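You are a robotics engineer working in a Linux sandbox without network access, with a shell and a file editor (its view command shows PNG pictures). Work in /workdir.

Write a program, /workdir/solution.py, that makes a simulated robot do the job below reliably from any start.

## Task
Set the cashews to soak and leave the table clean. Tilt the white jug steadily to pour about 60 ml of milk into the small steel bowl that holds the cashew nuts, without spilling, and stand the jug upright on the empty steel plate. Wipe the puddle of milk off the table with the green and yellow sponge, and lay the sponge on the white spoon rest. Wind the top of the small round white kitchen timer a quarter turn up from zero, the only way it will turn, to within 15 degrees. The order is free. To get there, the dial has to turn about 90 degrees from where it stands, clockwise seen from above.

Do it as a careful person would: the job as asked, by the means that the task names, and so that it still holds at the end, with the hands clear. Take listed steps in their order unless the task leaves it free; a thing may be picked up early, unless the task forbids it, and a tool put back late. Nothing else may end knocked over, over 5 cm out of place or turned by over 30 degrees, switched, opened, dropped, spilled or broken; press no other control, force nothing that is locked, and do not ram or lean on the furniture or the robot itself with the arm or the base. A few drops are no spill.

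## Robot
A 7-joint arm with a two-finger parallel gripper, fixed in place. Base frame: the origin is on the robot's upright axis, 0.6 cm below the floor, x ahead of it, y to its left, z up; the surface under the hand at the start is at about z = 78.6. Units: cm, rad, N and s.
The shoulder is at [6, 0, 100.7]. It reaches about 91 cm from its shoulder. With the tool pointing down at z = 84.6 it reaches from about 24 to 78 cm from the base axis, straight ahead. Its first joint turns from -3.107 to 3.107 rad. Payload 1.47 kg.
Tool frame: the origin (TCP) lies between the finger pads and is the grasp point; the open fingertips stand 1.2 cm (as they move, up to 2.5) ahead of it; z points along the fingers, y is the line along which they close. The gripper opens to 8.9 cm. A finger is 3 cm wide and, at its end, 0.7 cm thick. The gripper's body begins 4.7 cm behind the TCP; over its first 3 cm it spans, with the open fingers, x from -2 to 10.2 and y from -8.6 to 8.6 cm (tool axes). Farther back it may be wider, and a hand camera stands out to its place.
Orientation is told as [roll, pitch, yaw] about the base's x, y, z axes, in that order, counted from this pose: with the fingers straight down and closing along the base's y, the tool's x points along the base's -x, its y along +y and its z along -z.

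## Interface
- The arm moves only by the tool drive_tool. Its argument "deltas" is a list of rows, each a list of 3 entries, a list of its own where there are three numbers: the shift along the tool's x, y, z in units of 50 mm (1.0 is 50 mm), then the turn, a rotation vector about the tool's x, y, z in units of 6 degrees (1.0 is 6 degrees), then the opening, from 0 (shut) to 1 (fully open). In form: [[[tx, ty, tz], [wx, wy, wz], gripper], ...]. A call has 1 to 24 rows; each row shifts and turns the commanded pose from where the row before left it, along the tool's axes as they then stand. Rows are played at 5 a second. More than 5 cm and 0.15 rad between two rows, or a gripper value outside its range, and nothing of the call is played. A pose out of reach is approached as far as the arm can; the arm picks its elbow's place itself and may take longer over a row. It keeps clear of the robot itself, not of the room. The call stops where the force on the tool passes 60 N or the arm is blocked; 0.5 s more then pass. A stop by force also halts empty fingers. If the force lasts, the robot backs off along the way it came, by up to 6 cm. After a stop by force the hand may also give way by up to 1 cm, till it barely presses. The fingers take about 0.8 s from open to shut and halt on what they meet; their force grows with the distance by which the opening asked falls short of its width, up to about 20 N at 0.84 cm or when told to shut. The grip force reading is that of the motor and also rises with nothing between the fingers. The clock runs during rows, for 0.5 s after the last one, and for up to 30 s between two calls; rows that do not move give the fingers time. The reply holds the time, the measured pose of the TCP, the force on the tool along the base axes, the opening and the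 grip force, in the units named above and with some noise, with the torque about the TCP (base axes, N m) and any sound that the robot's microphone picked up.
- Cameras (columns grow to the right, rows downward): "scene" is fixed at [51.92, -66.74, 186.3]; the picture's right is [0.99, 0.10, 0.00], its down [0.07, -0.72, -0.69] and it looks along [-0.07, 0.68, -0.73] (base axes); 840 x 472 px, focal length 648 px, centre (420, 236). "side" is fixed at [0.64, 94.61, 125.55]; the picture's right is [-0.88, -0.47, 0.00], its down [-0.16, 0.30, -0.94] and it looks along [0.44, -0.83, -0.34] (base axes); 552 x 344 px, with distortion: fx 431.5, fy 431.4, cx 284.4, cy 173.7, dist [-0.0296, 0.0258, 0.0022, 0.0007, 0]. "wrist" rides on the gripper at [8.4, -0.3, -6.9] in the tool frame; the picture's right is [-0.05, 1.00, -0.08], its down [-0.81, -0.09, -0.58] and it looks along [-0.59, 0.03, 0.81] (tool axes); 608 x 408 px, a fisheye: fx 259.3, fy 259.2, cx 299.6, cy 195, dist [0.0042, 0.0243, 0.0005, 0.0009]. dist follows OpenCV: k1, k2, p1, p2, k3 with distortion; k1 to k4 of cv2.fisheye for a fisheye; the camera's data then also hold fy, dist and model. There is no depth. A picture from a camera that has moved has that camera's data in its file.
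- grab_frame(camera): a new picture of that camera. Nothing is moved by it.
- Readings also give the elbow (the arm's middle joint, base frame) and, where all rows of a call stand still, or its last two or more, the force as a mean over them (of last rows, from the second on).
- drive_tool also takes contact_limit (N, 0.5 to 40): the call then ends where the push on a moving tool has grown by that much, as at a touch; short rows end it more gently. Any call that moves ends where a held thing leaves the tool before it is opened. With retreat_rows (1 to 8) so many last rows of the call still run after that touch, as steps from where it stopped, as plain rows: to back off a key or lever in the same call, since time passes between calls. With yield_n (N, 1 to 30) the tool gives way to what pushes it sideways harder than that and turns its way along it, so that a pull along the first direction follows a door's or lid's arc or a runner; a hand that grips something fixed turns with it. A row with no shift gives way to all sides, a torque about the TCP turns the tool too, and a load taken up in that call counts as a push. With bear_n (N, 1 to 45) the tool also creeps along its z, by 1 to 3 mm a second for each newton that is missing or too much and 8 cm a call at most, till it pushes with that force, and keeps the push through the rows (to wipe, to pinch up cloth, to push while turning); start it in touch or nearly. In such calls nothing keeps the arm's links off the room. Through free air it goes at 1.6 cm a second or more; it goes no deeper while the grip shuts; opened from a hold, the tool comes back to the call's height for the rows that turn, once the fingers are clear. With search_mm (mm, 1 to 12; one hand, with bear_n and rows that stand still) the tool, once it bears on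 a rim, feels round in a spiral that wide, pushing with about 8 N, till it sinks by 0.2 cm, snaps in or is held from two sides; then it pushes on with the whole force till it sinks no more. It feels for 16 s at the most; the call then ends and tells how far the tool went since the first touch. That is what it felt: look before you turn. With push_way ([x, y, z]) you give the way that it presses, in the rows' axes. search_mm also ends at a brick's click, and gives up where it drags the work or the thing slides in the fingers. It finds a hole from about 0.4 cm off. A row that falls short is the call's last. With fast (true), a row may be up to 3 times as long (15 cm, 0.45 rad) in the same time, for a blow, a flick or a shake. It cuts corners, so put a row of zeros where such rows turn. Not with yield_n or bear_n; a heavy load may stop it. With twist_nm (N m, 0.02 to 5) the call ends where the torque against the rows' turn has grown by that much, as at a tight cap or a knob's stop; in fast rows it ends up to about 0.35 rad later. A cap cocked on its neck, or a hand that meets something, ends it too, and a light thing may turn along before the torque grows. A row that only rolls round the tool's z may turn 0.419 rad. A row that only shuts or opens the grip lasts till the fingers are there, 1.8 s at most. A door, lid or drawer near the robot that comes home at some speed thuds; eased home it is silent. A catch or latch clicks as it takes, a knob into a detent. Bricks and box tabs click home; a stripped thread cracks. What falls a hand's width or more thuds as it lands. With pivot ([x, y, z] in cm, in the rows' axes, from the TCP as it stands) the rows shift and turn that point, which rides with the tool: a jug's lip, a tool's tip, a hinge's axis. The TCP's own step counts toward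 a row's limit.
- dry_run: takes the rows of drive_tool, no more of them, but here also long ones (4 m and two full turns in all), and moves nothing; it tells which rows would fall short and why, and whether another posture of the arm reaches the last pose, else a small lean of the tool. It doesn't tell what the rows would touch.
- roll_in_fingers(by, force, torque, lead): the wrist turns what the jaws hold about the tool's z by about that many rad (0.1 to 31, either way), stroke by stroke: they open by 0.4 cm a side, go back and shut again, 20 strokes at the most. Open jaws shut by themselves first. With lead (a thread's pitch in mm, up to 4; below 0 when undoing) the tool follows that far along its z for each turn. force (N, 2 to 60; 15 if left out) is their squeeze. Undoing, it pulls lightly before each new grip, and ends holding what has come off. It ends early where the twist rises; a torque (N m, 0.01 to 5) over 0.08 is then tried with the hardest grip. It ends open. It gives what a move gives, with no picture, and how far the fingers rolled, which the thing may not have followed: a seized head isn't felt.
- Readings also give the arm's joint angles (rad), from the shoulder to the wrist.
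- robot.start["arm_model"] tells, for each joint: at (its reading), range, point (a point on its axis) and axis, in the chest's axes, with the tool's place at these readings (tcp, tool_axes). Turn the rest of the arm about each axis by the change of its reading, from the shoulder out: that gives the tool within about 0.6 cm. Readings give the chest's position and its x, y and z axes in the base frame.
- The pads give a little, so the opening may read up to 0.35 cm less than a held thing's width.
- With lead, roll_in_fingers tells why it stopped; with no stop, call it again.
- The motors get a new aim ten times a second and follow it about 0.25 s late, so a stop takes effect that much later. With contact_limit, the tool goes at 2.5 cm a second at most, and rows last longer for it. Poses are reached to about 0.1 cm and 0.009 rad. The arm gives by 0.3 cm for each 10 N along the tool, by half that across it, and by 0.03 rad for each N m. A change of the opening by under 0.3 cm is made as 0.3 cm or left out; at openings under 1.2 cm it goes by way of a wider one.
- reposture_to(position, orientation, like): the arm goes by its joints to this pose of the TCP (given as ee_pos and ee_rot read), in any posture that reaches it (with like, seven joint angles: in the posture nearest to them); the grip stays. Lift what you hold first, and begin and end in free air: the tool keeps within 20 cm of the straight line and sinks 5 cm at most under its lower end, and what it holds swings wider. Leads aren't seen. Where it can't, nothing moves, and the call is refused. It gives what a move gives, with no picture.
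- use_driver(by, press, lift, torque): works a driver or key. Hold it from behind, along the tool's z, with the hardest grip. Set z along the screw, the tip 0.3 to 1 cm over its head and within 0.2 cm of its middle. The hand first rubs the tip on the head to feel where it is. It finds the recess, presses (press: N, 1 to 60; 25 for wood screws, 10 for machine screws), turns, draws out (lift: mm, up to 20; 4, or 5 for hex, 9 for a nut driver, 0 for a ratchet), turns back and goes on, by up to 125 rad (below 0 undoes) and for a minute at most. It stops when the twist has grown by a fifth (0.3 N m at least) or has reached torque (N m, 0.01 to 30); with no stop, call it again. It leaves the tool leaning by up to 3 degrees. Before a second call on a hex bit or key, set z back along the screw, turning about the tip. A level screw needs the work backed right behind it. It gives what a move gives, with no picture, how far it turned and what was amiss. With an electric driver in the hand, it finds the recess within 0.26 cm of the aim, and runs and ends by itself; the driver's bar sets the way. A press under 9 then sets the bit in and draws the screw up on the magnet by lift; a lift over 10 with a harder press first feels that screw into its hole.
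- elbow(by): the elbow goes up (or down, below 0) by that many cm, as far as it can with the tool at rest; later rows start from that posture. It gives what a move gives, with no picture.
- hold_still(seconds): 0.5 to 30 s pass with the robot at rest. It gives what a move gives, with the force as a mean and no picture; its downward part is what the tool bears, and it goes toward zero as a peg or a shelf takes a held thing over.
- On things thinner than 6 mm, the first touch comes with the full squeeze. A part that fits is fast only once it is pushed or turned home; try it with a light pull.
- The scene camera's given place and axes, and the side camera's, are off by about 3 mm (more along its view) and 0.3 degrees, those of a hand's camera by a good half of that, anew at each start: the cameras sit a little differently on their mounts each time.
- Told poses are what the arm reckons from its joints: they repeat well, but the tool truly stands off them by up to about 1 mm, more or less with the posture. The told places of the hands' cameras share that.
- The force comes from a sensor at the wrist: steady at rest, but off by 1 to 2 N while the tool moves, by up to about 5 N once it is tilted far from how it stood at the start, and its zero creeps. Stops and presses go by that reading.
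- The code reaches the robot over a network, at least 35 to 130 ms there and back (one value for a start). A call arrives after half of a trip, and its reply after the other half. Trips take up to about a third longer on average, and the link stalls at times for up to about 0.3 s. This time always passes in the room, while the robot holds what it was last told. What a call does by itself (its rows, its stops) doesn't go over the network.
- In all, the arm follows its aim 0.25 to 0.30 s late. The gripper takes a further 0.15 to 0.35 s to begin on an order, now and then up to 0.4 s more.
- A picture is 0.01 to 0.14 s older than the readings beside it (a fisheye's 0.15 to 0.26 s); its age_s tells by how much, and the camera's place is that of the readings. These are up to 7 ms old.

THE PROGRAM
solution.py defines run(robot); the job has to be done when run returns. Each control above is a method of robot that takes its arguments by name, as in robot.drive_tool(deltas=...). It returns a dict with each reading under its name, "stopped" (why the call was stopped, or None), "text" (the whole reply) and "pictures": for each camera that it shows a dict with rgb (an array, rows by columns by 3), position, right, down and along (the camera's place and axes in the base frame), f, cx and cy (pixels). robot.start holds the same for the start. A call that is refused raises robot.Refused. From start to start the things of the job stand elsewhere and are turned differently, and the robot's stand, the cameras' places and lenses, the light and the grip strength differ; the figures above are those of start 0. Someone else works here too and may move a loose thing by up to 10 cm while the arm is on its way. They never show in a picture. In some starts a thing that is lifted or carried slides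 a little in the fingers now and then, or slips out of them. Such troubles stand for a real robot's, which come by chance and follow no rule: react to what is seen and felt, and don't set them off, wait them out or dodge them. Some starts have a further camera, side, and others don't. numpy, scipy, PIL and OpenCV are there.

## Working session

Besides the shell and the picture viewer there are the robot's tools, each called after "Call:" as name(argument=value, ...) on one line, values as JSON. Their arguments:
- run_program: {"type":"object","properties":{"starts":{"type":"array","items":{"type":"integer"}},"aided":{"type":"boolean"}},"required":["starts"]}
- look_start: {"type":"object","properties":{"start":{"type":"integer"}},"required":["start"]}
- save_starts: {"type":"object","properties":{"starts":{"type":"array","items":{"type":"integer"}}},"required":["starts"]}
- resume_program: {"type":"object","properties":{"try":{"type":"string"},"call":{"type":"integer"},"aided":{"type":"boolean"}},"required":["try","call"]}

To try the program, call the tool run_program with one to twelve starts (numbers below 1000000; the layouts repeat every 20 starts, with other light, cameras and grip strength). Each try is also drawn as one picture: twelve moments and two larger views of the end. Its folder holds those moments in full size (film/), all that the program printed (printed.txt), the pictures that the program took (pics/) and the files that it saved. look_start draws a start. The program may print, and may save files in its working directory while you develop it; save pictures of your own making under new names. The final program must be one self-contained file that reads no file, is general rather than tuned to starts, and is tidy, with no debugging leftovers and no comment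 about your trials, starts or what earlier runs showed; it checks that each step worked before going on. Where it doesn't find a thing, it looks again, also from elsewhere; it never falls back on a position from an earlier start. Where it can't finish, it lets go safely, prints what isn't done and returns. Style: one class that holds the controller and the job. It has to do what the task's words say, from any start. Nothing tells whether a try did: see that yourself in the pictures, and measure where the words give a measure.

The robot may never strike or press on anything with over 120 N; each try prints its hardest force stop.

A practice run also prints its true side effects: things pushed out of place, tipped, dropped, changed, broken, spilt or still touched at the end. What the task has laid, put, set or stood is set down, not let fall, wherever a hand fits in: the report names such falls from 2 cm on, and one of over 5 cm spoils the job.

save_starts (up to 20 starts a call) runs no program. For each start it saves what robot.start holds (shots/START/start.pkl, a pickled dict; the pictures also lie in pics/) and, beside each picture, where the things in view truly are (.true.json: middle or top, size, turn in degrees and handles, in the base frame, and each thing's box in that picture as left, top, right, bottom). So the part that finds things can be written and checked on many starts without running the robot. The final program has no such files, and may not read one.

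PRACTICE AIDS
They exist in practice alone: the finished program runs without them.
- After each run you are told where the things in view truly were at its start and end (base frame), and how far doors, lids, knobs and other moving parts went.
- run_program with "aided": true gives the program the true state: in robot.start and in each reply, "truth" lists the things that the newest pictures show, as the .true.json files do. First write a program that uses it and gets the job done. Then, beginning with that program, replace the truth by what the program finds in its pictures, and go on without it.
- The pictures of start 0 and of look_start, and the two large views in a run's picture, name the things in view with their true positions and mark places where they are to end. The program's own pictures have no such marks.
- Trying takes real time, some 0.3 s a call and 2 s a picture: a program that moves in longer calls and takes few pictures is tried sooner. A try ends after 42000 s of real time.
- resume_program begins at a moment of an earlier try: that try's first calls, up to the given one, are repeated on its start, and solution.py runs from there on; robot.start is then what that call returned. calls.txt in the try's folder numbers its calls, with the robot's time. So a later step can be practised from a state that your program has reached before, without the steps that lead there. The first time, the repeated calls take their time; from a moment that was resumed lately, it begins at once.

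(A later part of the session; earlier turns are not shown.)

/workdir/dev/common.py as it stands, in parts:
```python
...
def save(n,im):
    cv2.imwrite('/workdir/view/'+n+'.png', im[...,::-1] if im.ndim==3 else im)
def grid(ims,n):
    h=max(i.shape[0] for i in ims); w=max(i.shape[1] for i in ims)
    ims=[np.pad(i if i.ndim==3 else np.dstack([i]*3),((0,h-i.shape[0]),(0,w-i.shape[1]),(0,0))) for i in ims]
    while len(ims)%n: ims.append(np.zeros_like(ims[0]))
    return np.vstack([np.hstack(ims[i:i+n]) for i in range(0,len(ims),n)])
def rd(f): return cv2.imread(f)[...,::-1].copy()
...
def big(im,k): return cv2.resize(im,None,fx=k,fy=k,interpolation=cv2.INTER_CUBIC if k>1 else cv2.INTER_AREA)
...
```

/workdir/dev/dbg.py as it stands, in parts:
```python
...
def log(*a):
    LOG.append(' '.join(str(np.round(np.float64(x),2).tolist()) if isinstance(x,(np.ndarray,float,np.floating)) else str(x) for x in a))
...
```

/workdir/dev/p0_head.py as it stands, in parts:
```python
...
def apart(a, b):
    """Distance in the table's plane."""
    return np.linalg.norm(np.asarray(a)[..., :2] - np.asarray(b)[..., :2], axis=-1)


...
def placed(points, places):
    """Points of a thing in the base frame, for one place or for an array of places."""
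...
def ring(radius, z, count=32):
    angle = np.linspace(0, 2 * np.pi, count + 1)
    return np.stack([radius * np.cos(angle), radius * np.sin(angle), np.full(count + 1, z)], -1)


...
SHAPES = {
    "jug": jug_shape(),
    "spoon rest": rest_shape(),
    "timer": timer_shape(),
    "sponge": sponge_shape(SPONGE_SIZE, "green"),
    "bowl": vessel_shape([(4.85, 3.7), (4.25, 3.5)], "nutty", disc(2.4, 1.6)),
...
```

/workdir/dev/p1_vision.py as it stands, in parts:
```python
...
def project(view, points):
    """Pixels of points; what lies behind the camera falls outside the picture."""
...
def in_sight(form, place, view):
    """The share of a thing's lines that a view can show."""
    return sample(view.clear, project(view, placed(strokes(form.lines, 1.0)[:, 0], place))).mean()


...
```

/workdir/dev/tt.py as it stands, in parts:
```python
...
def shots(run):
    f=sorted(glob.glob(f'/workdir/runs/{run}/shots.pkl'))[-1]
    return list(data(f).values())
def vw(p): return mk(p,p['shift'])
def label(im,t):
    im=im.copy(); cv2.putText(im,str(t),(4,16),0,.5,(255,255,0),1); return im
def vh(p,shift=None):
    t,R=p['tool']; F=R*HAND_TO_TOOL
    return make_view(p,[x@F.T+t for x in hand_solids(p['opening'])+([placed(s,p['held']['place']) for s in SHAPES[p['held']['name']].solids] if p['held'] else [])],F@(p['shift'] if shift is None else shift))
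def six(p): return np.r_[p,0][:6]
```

View /workdir/view/a.png

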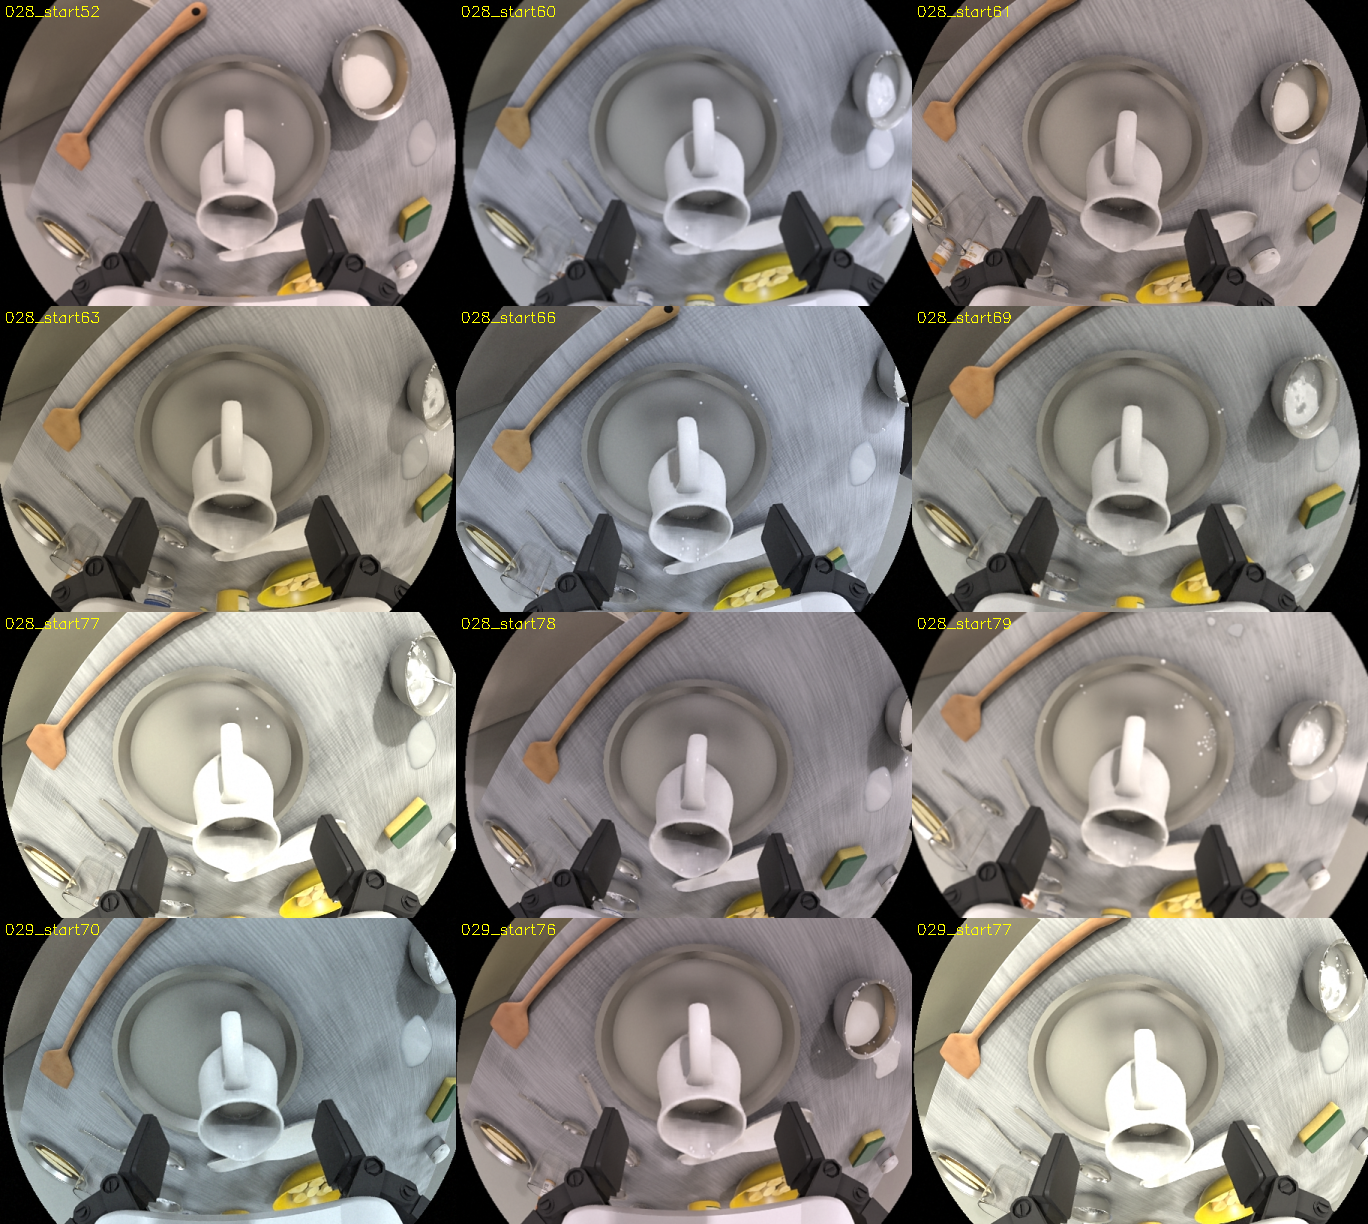

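View /workdir/view/b.png

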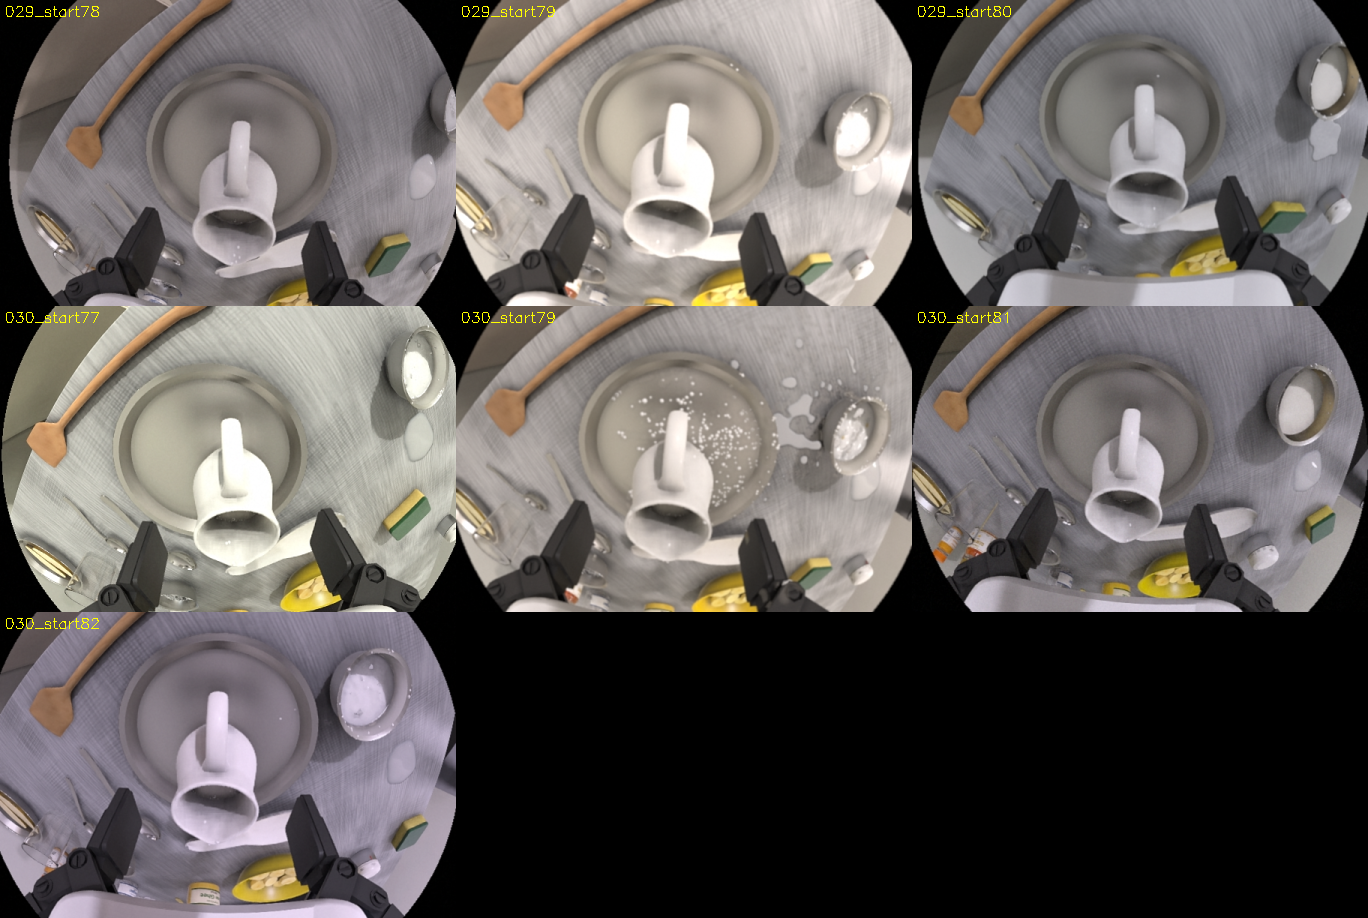

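```bash
cd /workdir/dev; cat > t27.py <<'E'
from tt import *
runs=sorted(d.split('/')[-1] for d in glob.glob('/workdir/runs/0*') if d.split('/')[-1][:3] in('028','029','030'))
out=[]
for r in runs:
    S=shots(r)
    L=[s for s in S if s['by'] and s['by'][0]=='wipe_puddle' and s['by'][-1]=='look' and len(s['by'])==2 and s.get('model')=='fisheye']
    F=[s for s in S if s['by'] and 'find_puddle' in s['by']]
    if not L: continue
    out.append(label(cv2.resize(F[0]['rgb'],(456,306),interpolation=cv2.INTER_AREA),r))
print(rd(sorted(glob.glob('/workdir/runs/030_start79/film/*'))[-1]).shape)
save('a',grid(out[:12],3)); save('b',grid(out[12:],3))
E
python t27.py
```

```text
(400, 640, 3)
```

View /workdir/view/a.png

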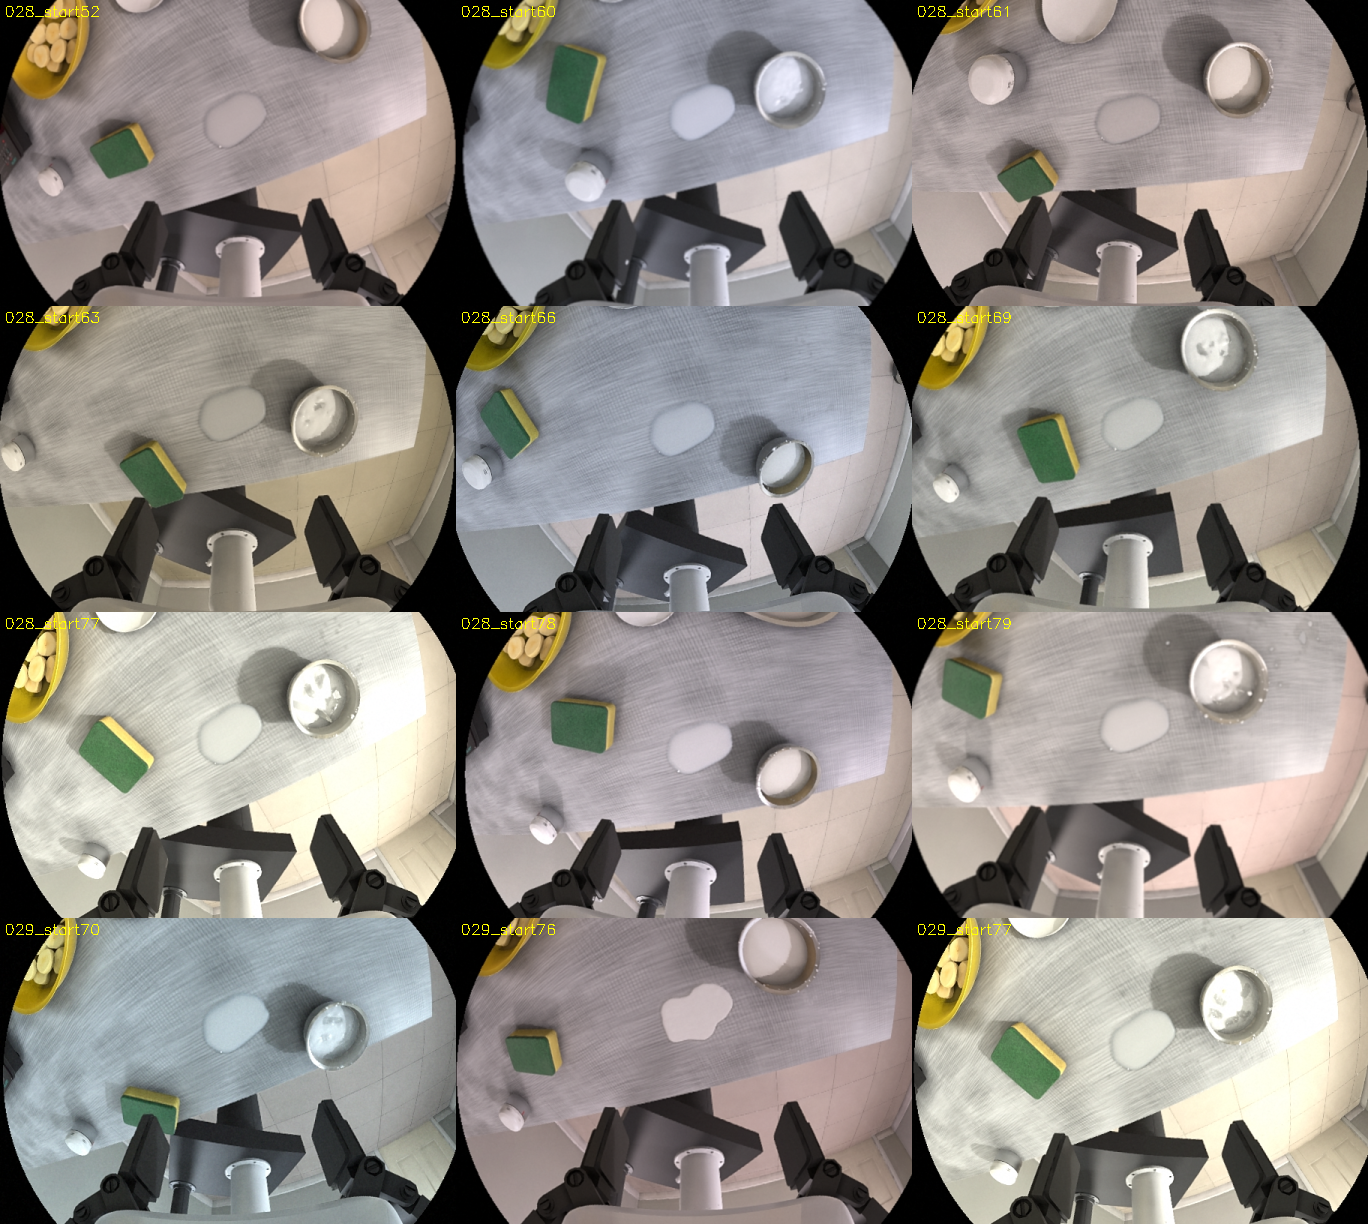

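```bash
cd /workdir/dev; cat > t28.py <<'E'
from tt import *
import sys,re
runs=sys.argv[1:]
rows=[]
for r in runs:
    S=shots(r)
    T={}
    for l in open(f'/workdir/runs/{r}/log.txt'):
        m=re.match(r'([\d.]+) #(\d+) (\w+)',l)
        if m:
            T.setdefault(int(m[2]),float(m[1]))
            if m[3]=='pour_milk': tp_=float(m[1]); k0=int(m[2])
    ims=[]
    for s in S[k0+1:]:
        v=vh(s) if s.get('model')=='fisheye' else vw(s)
        b=six(s['places']['bowl'])
        if in_sight(SHAPES['bowl'],b,v)<.8: continue
        u=project(v,placed(ring(5.5,3),b)); lo,hi=u.min(0),u.max(0); c=(lo+hi)/2; w=(hi-lo).max()*.6
        if (v.eye[2]-b[2])/apart(v.eye,b)<.8: continue
        M=np.float32([[55/w,0,55-c[0]*55/w],[0,55/w,55-c[1]*55/w]])
        t=T.get(s['tag'],T[max(k for k in T if k<=s['tag'])])
        ims.append(label(cv2.warpAffine(v.rgb,M,(110,110),flags=cv2.INTER_CUBIC),'%.0f'%(t-tp_)))
    if len(ims)>11: ims=[ims[int(i)] for i in np.linspace(0,len(ims)-1,11)]
    ims=[label(np.zeros((110,110,3),np.uint8),r)]+ims
    rows+=ims+[np.zeros((110,110,3),np.uint8)]*(12-len(ims))
save('a',grid(rows,12))
E
python t28.py 028_start52 028_start60 028_start61 028_start63 028_start69 028_start77 028_start79 029_start76 029_start77 030_start79 030_start81 030_start82
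```

```text
(no output)
```

View /workdir/view/a.png

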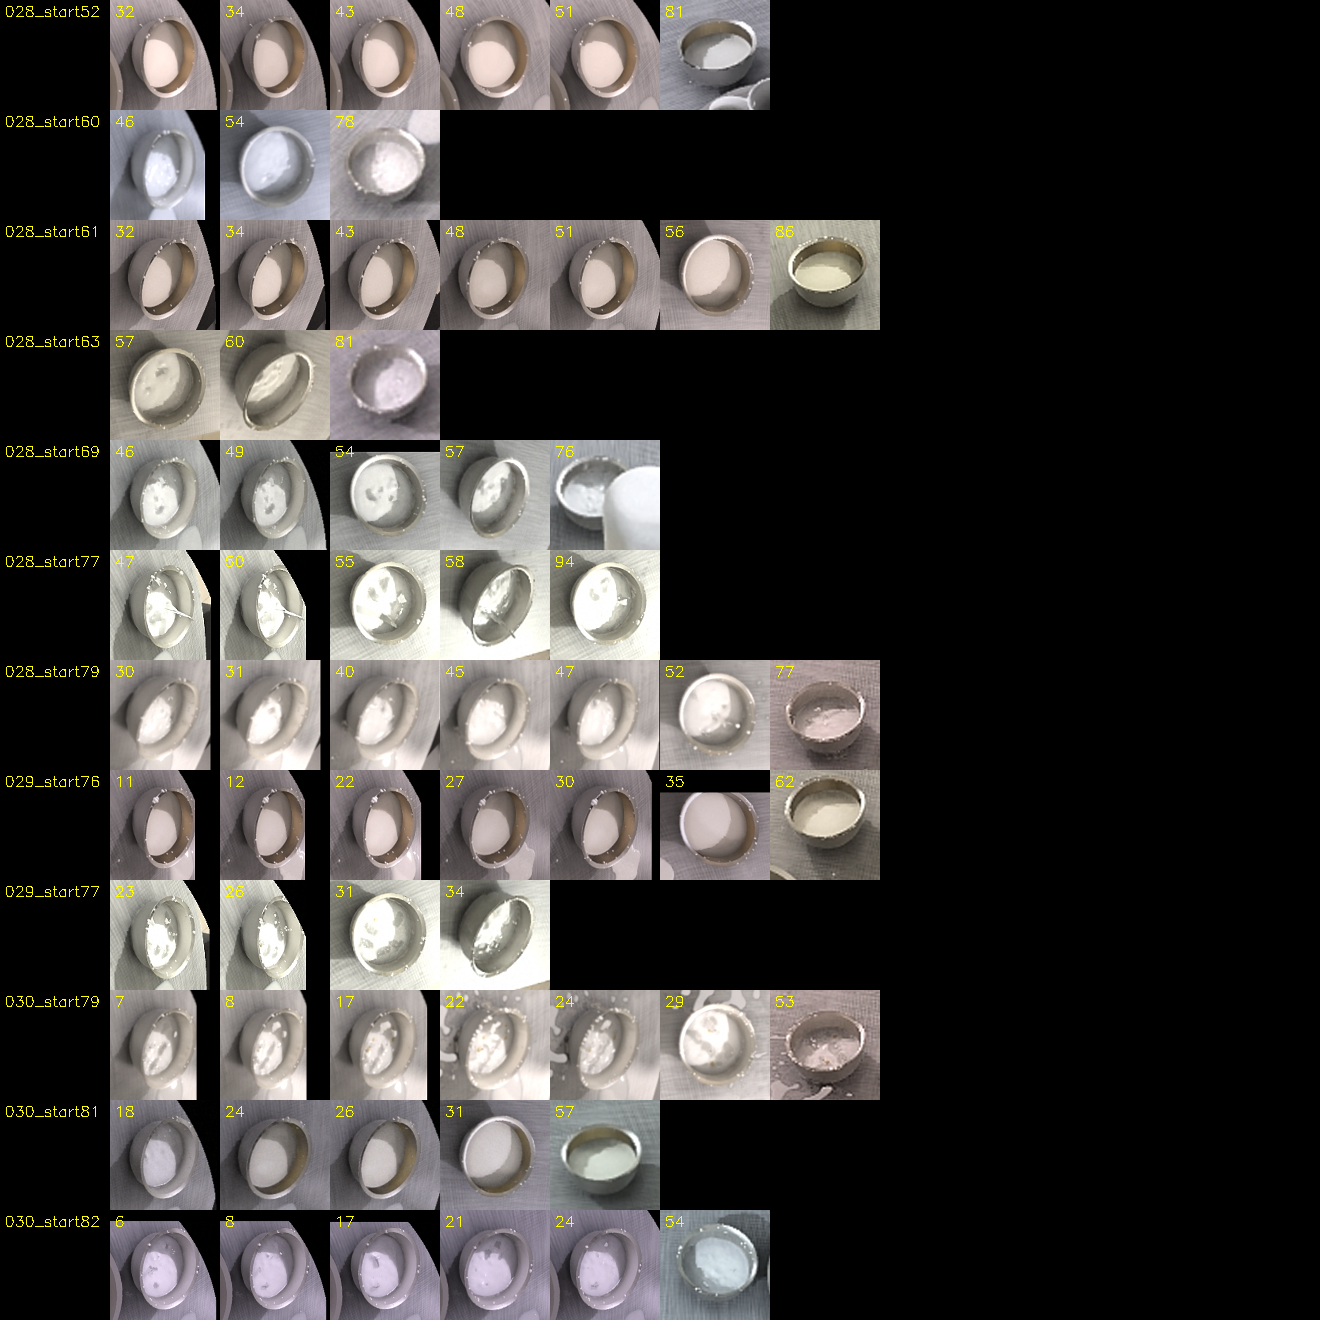

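```bash
cd /workdir/dev; cat > t29.py <<'E'
from tt import *
out=[]
for r in ('028_start79','028_start77','028_start66','028_start52'):
    S=shots(r)
    L=[s for s in S if s['by'] and s['by'][0]=='soak_cashews' and ('stand_jug' in s['by'] or ('look_into_jug' in s['by'] and 'take_jug' not in s['by'])) and s.get('model')=='fisheye']
    print(r,[(s['tag'],s['by'][2:4]) for s in L])
    for s in (L[0],L[-3],L[-1]): out.append(label(s['rgb'][20:300,160:608],f"{r} {s['tag']}"))
save('a',grid(out,3))
E
python t29.py
```

```text
028_start79 [(15, ['reach_with_load', 'close_in']), (16, ['put_down', 'check_hold']), (17, ['look']), (18, ['close_in', 'look']), (19, ['look'])]
028_start77 [(21, ['reach_with_load', 'close_in']), (22, ['put_down', 'check_hold']), (23, ['look']), (24, ['close_in', 'look']), (25, ['look'])]
028_start66 [(15, ['reach_with_load', 'close_in']), (16, ['put_down', 'check_hold']), (17, ['look']), (18, ['close_in', 'look']), (19, ['look'])]
028_start52 [(15, ['reach_with_load', 'close_in']), (16, ['put_down', 'check_hold']), (17, ['look']), (18, ['close_in', 'look']), (19, ['look'])]
```

View /workdir/view/a.png

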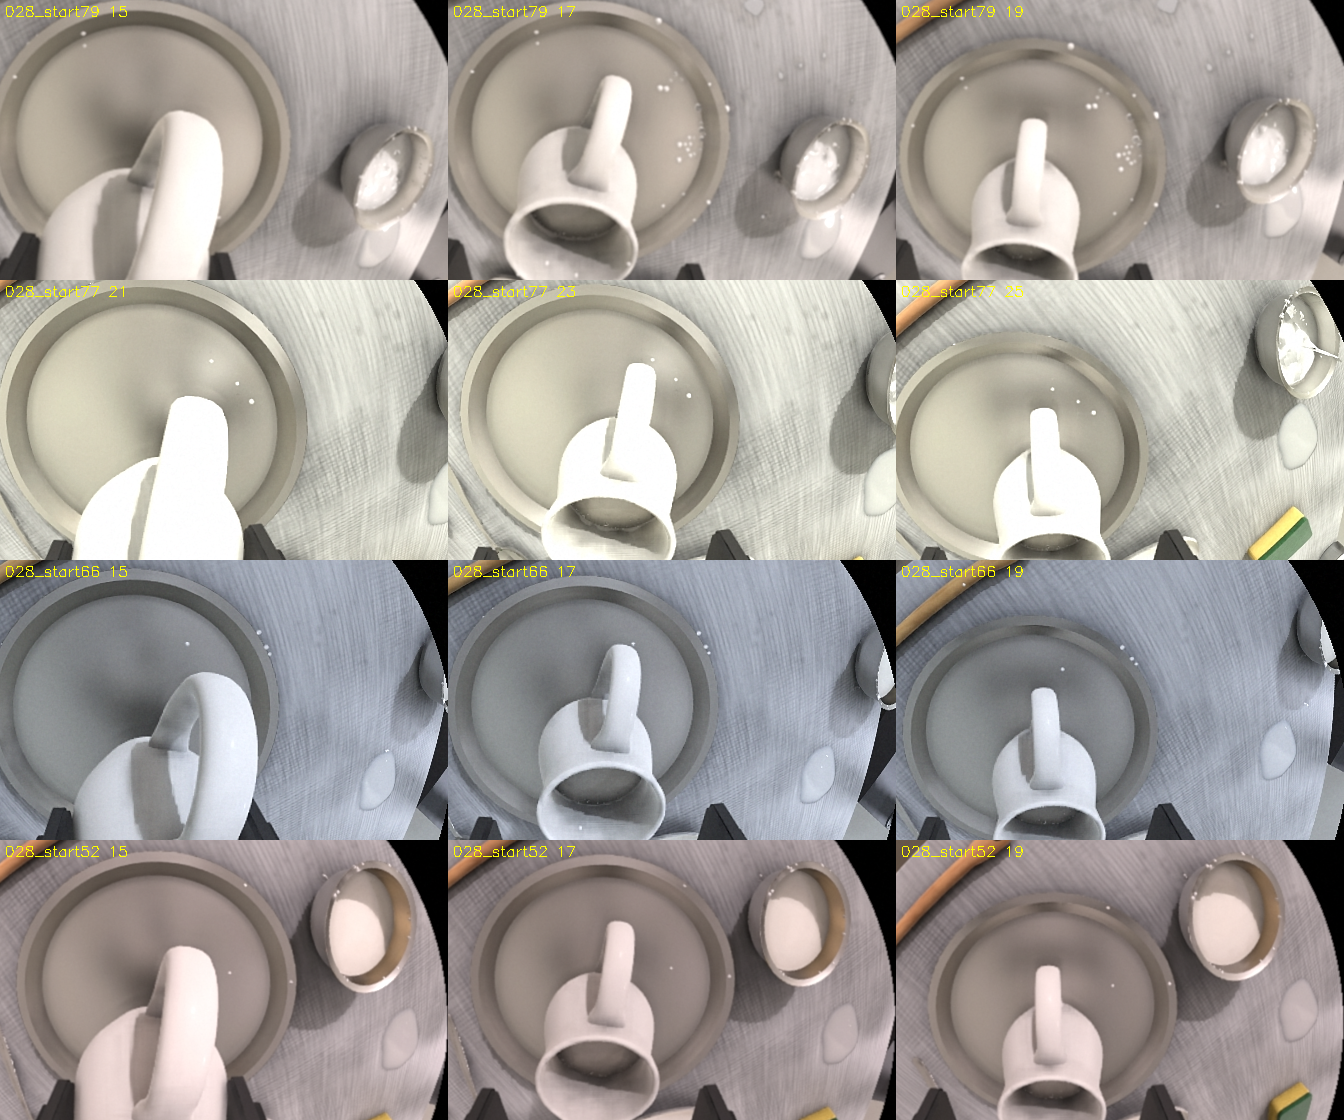

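```bash
cd /workdir/dev; cat xb.py; echo ------; cat x6.py; echo -----; cat ed.py; echo ----; cat t24.py; grep -l MOVED ../runs/*/log.txt | tr '\n' ' '; tail -3 ../runs/030_start79/calls.txt | cut -c1-200; grep -n "grab" ../runs/030_start79/calls.txt | sed -n 18,24p | cut -c1-120
```

```text
class Dev(Dev):
    def truth_places(self):
        self.picture('wrist'); T=self.T; j=T['milk jug']; a=np.radians(j['yaw'])
        self.table=T['steel serving plate']['foot_top_z'][0]
        self.places['jug']=np.array([j['centre'][0]-1.83*np.cos(a),j['centre'][1]-1.83*np.sin(a),self.table,a,0,0])
        if 'dial' in T: self.places['timer']=np.r_[T['dial']['centre'][:2],self.table,0,0,0]
    def say(self,*a):
        r=self.reply; print(*a,'z %.2f'%(self.pose[2]-self.table),'op',r['opening'],'gf',r['grip_force'],'F',r['contact_force'])
    def mv(self,goal,step=1.0,turn=.11,**k): return self.play(self.rows(between(self.pose,goal,step,turn)),**k)
    def tilt(self):
        self.picture('wrist'); return self.T['milk jug']['tilt']
    def down(self):
        self.mv(self.pose-4*UP,.15,contact_limit=2.5); self.set_fingers(8.9); self.mv(turned(self.pose+1.2*UP,self.pose[3]),.4,.06)
------

class Dev(Dev):
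    def weigh(self,n=10):
        F=[]
        for i in range(n):
            self.play([[[0,.02*(-1)**i,0],[0,0,0],self.width/FULL_OPENING]]+self.still_rows(2)); self.note(self.robot.hold_still(seconds=.6)); F.append(self.reply['mean force'][2])
        log('  weight %.3f +- %.3f'%(np.mean(F),np.std(F)/n**.5)); return np.mean(F)
    def bring_jug_to_bowl(self,t):
        y=super().bring_jug_to_bowl(t); self.w0=self.weigh(); return y
    def pour_milk(self):
        super().pour_milk(); print('by weight %.0f ml'%((self.weigh()-self.w0)/.0101))
-----
class Ed:
    def __init__(s,f): s.f='/workdir/dev/'+f; s.t=open(s.f).read()
    def __enter__(s): return s
    def __exit__(s,*a):
        if a[0] is None: open(s.f,'w').write(s.t)
    def rep(s,a,b):
        assert s.t.count(a)==1,(s.t.count(a),a); s.t=s.t.replace(a,b)
    def span(s,a,b,new):
        assert s.t.count(a)==1,(s.t.count(a),a); i=s.t.index(a); j=s.t.index(b,i+1); s.t=s.t[:i]+new+s.t[j:]
----
from tt import *
out=[]
for f in sorted(glob.glob('/workdir/runs/01[67]*/shots.pkl')+glob.glob('/workdir/runs/02[89]*/shots.pkl')+glob.glob('/workdir/runs/03*/shots.pkl')):
    S=pickle.load(open(f,'rb'))
    ks=[p for p in S if 'look_into_jug' in p['by'] and p.get('model')=='fisheye']
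    prs=[(a,b) for a,b in zip(ks,ks[1:]) if 'close_in' in a['by'] and 'close_in' not in b['by']]
    for i,(a,b) in enumerate(prs):
        if (i==0 or 'take_jug' not in a['by']) and '016_' not in f: out.append((f.split('/')[-2],i,a,b))
pickle.dump(out,open('/workdir/view/levels.pkl','wb'))
ims=[]
H=np.arange(7,3.6,-.025); A=np.pi+np.linspace(-1,1,140)
for r,i,a,b in out:
    if not i: continue
    V=[vw({**p,'rgb':cv2.imdecode(p['rgb'],1)}) for p in (a,b)]; j=six(b['places']['jug']); j[2]=b['truth']['milk jug']['foot_top_z'][0]
    for k,v in enumerate(V):
        q=refine(SHAPES['jug'],j,[v])[0]; c,_=unrolled(v,q,jug_bore(A,H[:,None]),A,H)
        m=np.median(c[20:100,40:100]); im=np.uint8(np.clip(128+(c-m)*330,0,255)).copy()
        L=milk_level([v],j); y=int((7-L)/.025); im[y,:12]=(255,0,0); im[y,-12:]=(255,0,0)
        for z in (5,6): im[int((7-z)/.025),66:74]=(0,0,255)
        ims.append(label(im,r[1:3]+'/'+r[-2:] if k==0 else ''))
save('a',grid(ims,12))
../runs/013_start49/log.txt ../runs/013_start52/log.txt ../runs/013_start54/log.txt ../runs/015_start52/log.txt ../runs/017_start70/log.txt ../runs/020_start69/log.txt ../runs/022_start69/log.txt ../runs/024_start69/log.txt ../runs/025_start52/log.txt ../runs/025_start69/log.txt ../runs/025_start70/log.txt ../runs/025_start73/log.txt ../runs/026_start60/log.txt ../runs/026_start69/log.txt ../runs/026_start70/log.txt ../runs/027_start69/log.txt ../runs/028_start52/log.txt ../runs/028_start70/log.txt ../runs/028_start77/log.txt ../runs/029_start77/log.txt ../runs/030_start77/log.txt ../runs/030_start81/log.txt 168 244.7 s drive_tool
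169 245.7 s drive_tool
170 246.8 s reposture_to
67:67 107.2 s grab_frame
72:72 111.5 s grab_frame
75:75 113.7 s grab_frame
79:79 118.6 s grab_frame
82:82 122.0 s grab_frame
86:86 127.0 s grab_frame
91:91 133.6 s grab_frame
```

```bash
cd /workdir/runs; grep -H MOVED 013*/log.txt 015*/log.txt 028*/log.txt 029*/log.txt 030*/log.txt | cut -c1-230 | head -40
```

```text
013_start49/log.txt:  !!MOVED dial [38.0, 30.1, 82.2] [38.4, 30.6, 82.2] None None hand [38.39, 30.55, 83.4, -1.55, -0.01]
013_start49/log.txt:  !!MOVED kitchen timer [38.0, 30.1, 79.2] [38.4, 30.6, 79.2] 84.0 80.0 hand [38.39, 30.55, 83.4, -1.55, -0.01]
013_start52/log.txt:  !!MOVED cashew bowl [56.1, 3.5, 80.0] [72.1, 5.5, 80.0] -59.0 -124.0 hand [64.97, 11.02, 89.7, -1.15, 0.01]
013_start52/log.txt:  !!MOVED steel serving plate [69.1, 14.6, 79.1] [75.1, 20.4, 79.1] -61.0 -57.0 hand [64.97, 11.02, 89.7, -1.15, 0.01]
013_start52/log.txt:  !!MOVED dial [20.0, 44.6, 82.7] [20.2, 45.2, 82.7] None None hand [20.12, 45.16, 83.82, -1.04, -0.01]
013_start52/log.txt:  !!MOVED kitchen timer [20.0, 44.6, 79.6] [20.2, 45.2, 79.6] 97.0 94.0 hand [20.12, 45.16, 83.82, -1.04, -0.01]
013_start54/log.txt:  !!MOVED dial [8.4, 38.4, 82.5] [8.5, 39.0, 82.5] None None hand [8.5, 38.94, 83.59, 1.99, 0.02]
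013_start54/log.txt:  !!MOVED kitchen timer [8.4, 38.4, 79.4] [8.5, 39.0, 79.4] -28.0 -28.0 hand [8.5, 38.94, 83.59, 1.99, 0.02]
015_start52/log.txt:  !!MOVED sponge [60.1, 30.2, 81.0] [60.2, 29.6, 81.1] None None hand [60.1, 30.18, 82.37, 0.57, 0.0]
028_start52/log.txt:  !!MOVED sponge [60.3, 30.1, 81.0] [60.4, 29.5, 81.1] None None hand [60.24, 30.1, 82.29, 0.58, -0.0, -0.0]
028_start70/log.txt:  !!MOVED milk jug [59.5, -8.0, 82.5] [62.2, -9.5, 83.4] -43.0 -40.0 hand [59.06, -7.43, 93.38, -0.47, -0.0, 0.01]
028_start77/log.txt:  !!MOVED sponge [64.0, 28.1, 81.7] [64.2, 27.5, 81.8] None None hand [63.84, 27.91, 82.93, 0.67, -0.0, -0.01]
029_start77/log.txt:  !!MOVED sponge [63.7, 27.9, 81.6] [63.9, 27.3, 81.7] None None hand [63.36, 27.62, 82.48, 0.65, 0.0, 0.0]
030_start77/log.txt:  !!MOVED sponge [63.6, 27.9, 81.6] [63.8, 27.3, 81.7] None None hand [63.58, 27.82, 82.85, 0.68, 0.0, -0.0]
030_start81/log.txt:  !!MOVED sponge [52.8, 36.2, 82.0] [52.9, 35.6, 82.1] None None hand [52.8, 36.16, 83.25, 0.59, -0.0, -0.01]
```

```bash
cd /workdir/dev; cat > t30.py <<'E'
from common import *
out=[]
for d in sorted(glob.glob('/workdir/runs/0*')):
    r=d.split('/')[-1]
    if r[:3] not in('017','028','029','030'): continue
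    im=rd(d+'/film.png'); out.append((r,im))
print(out[0][1].shape,len(out))
save('a',out[-3][1])
E
python t30.py
```

```text
(1000, 1280, 3) 34
```

View /workdir/view/a.png

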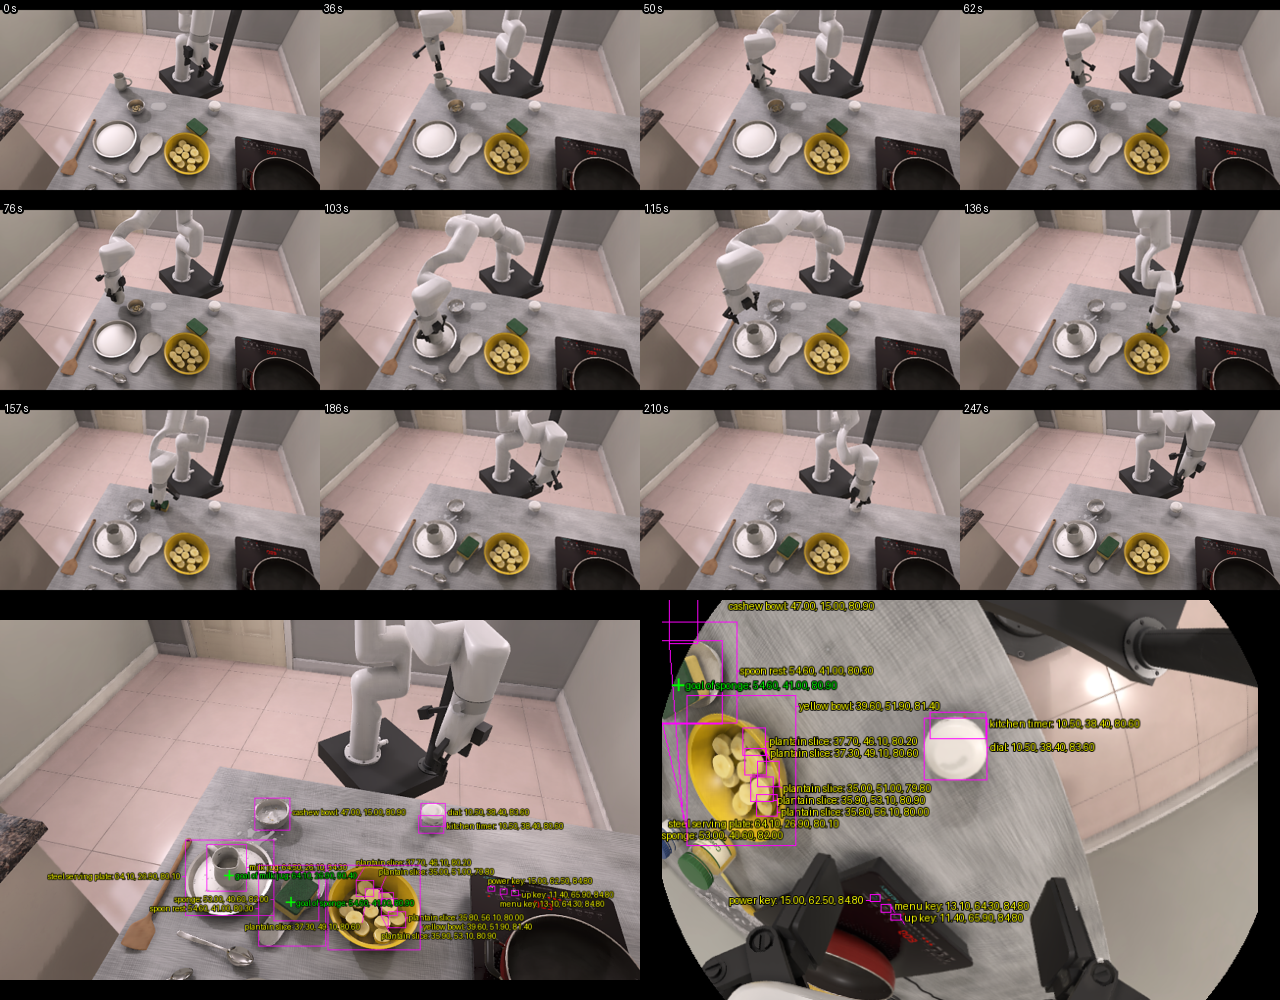

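```bash
cd /workdir/dev; cat > ends.py <<'E'
from common import *
import sys
def label(im,t):
    im=im.copy(); cv2.putText(im,str(t),(4,16),0,.5,(255,255,0),1); return im
out=[]
k=float(sys.argv[1]); n=int(sys.argv[2])
for d in sorted(sum((glob.glob(f'/workdir/runs/{p}*') for p in sys.argv[3:]),[])):
    F=sorted(glob.glob(d+'/film/*'))
    if F: out.append(label(big(rd(F[-1])[140:320,130:400],k),d.split('/')[-1]))
save('a',grid(out[:20],n))
if len(out)>20: save('b',grid(out[20:40],n))
E
python ends.py 1.25 4 017 028 029 030
```

```text
(no output)
```

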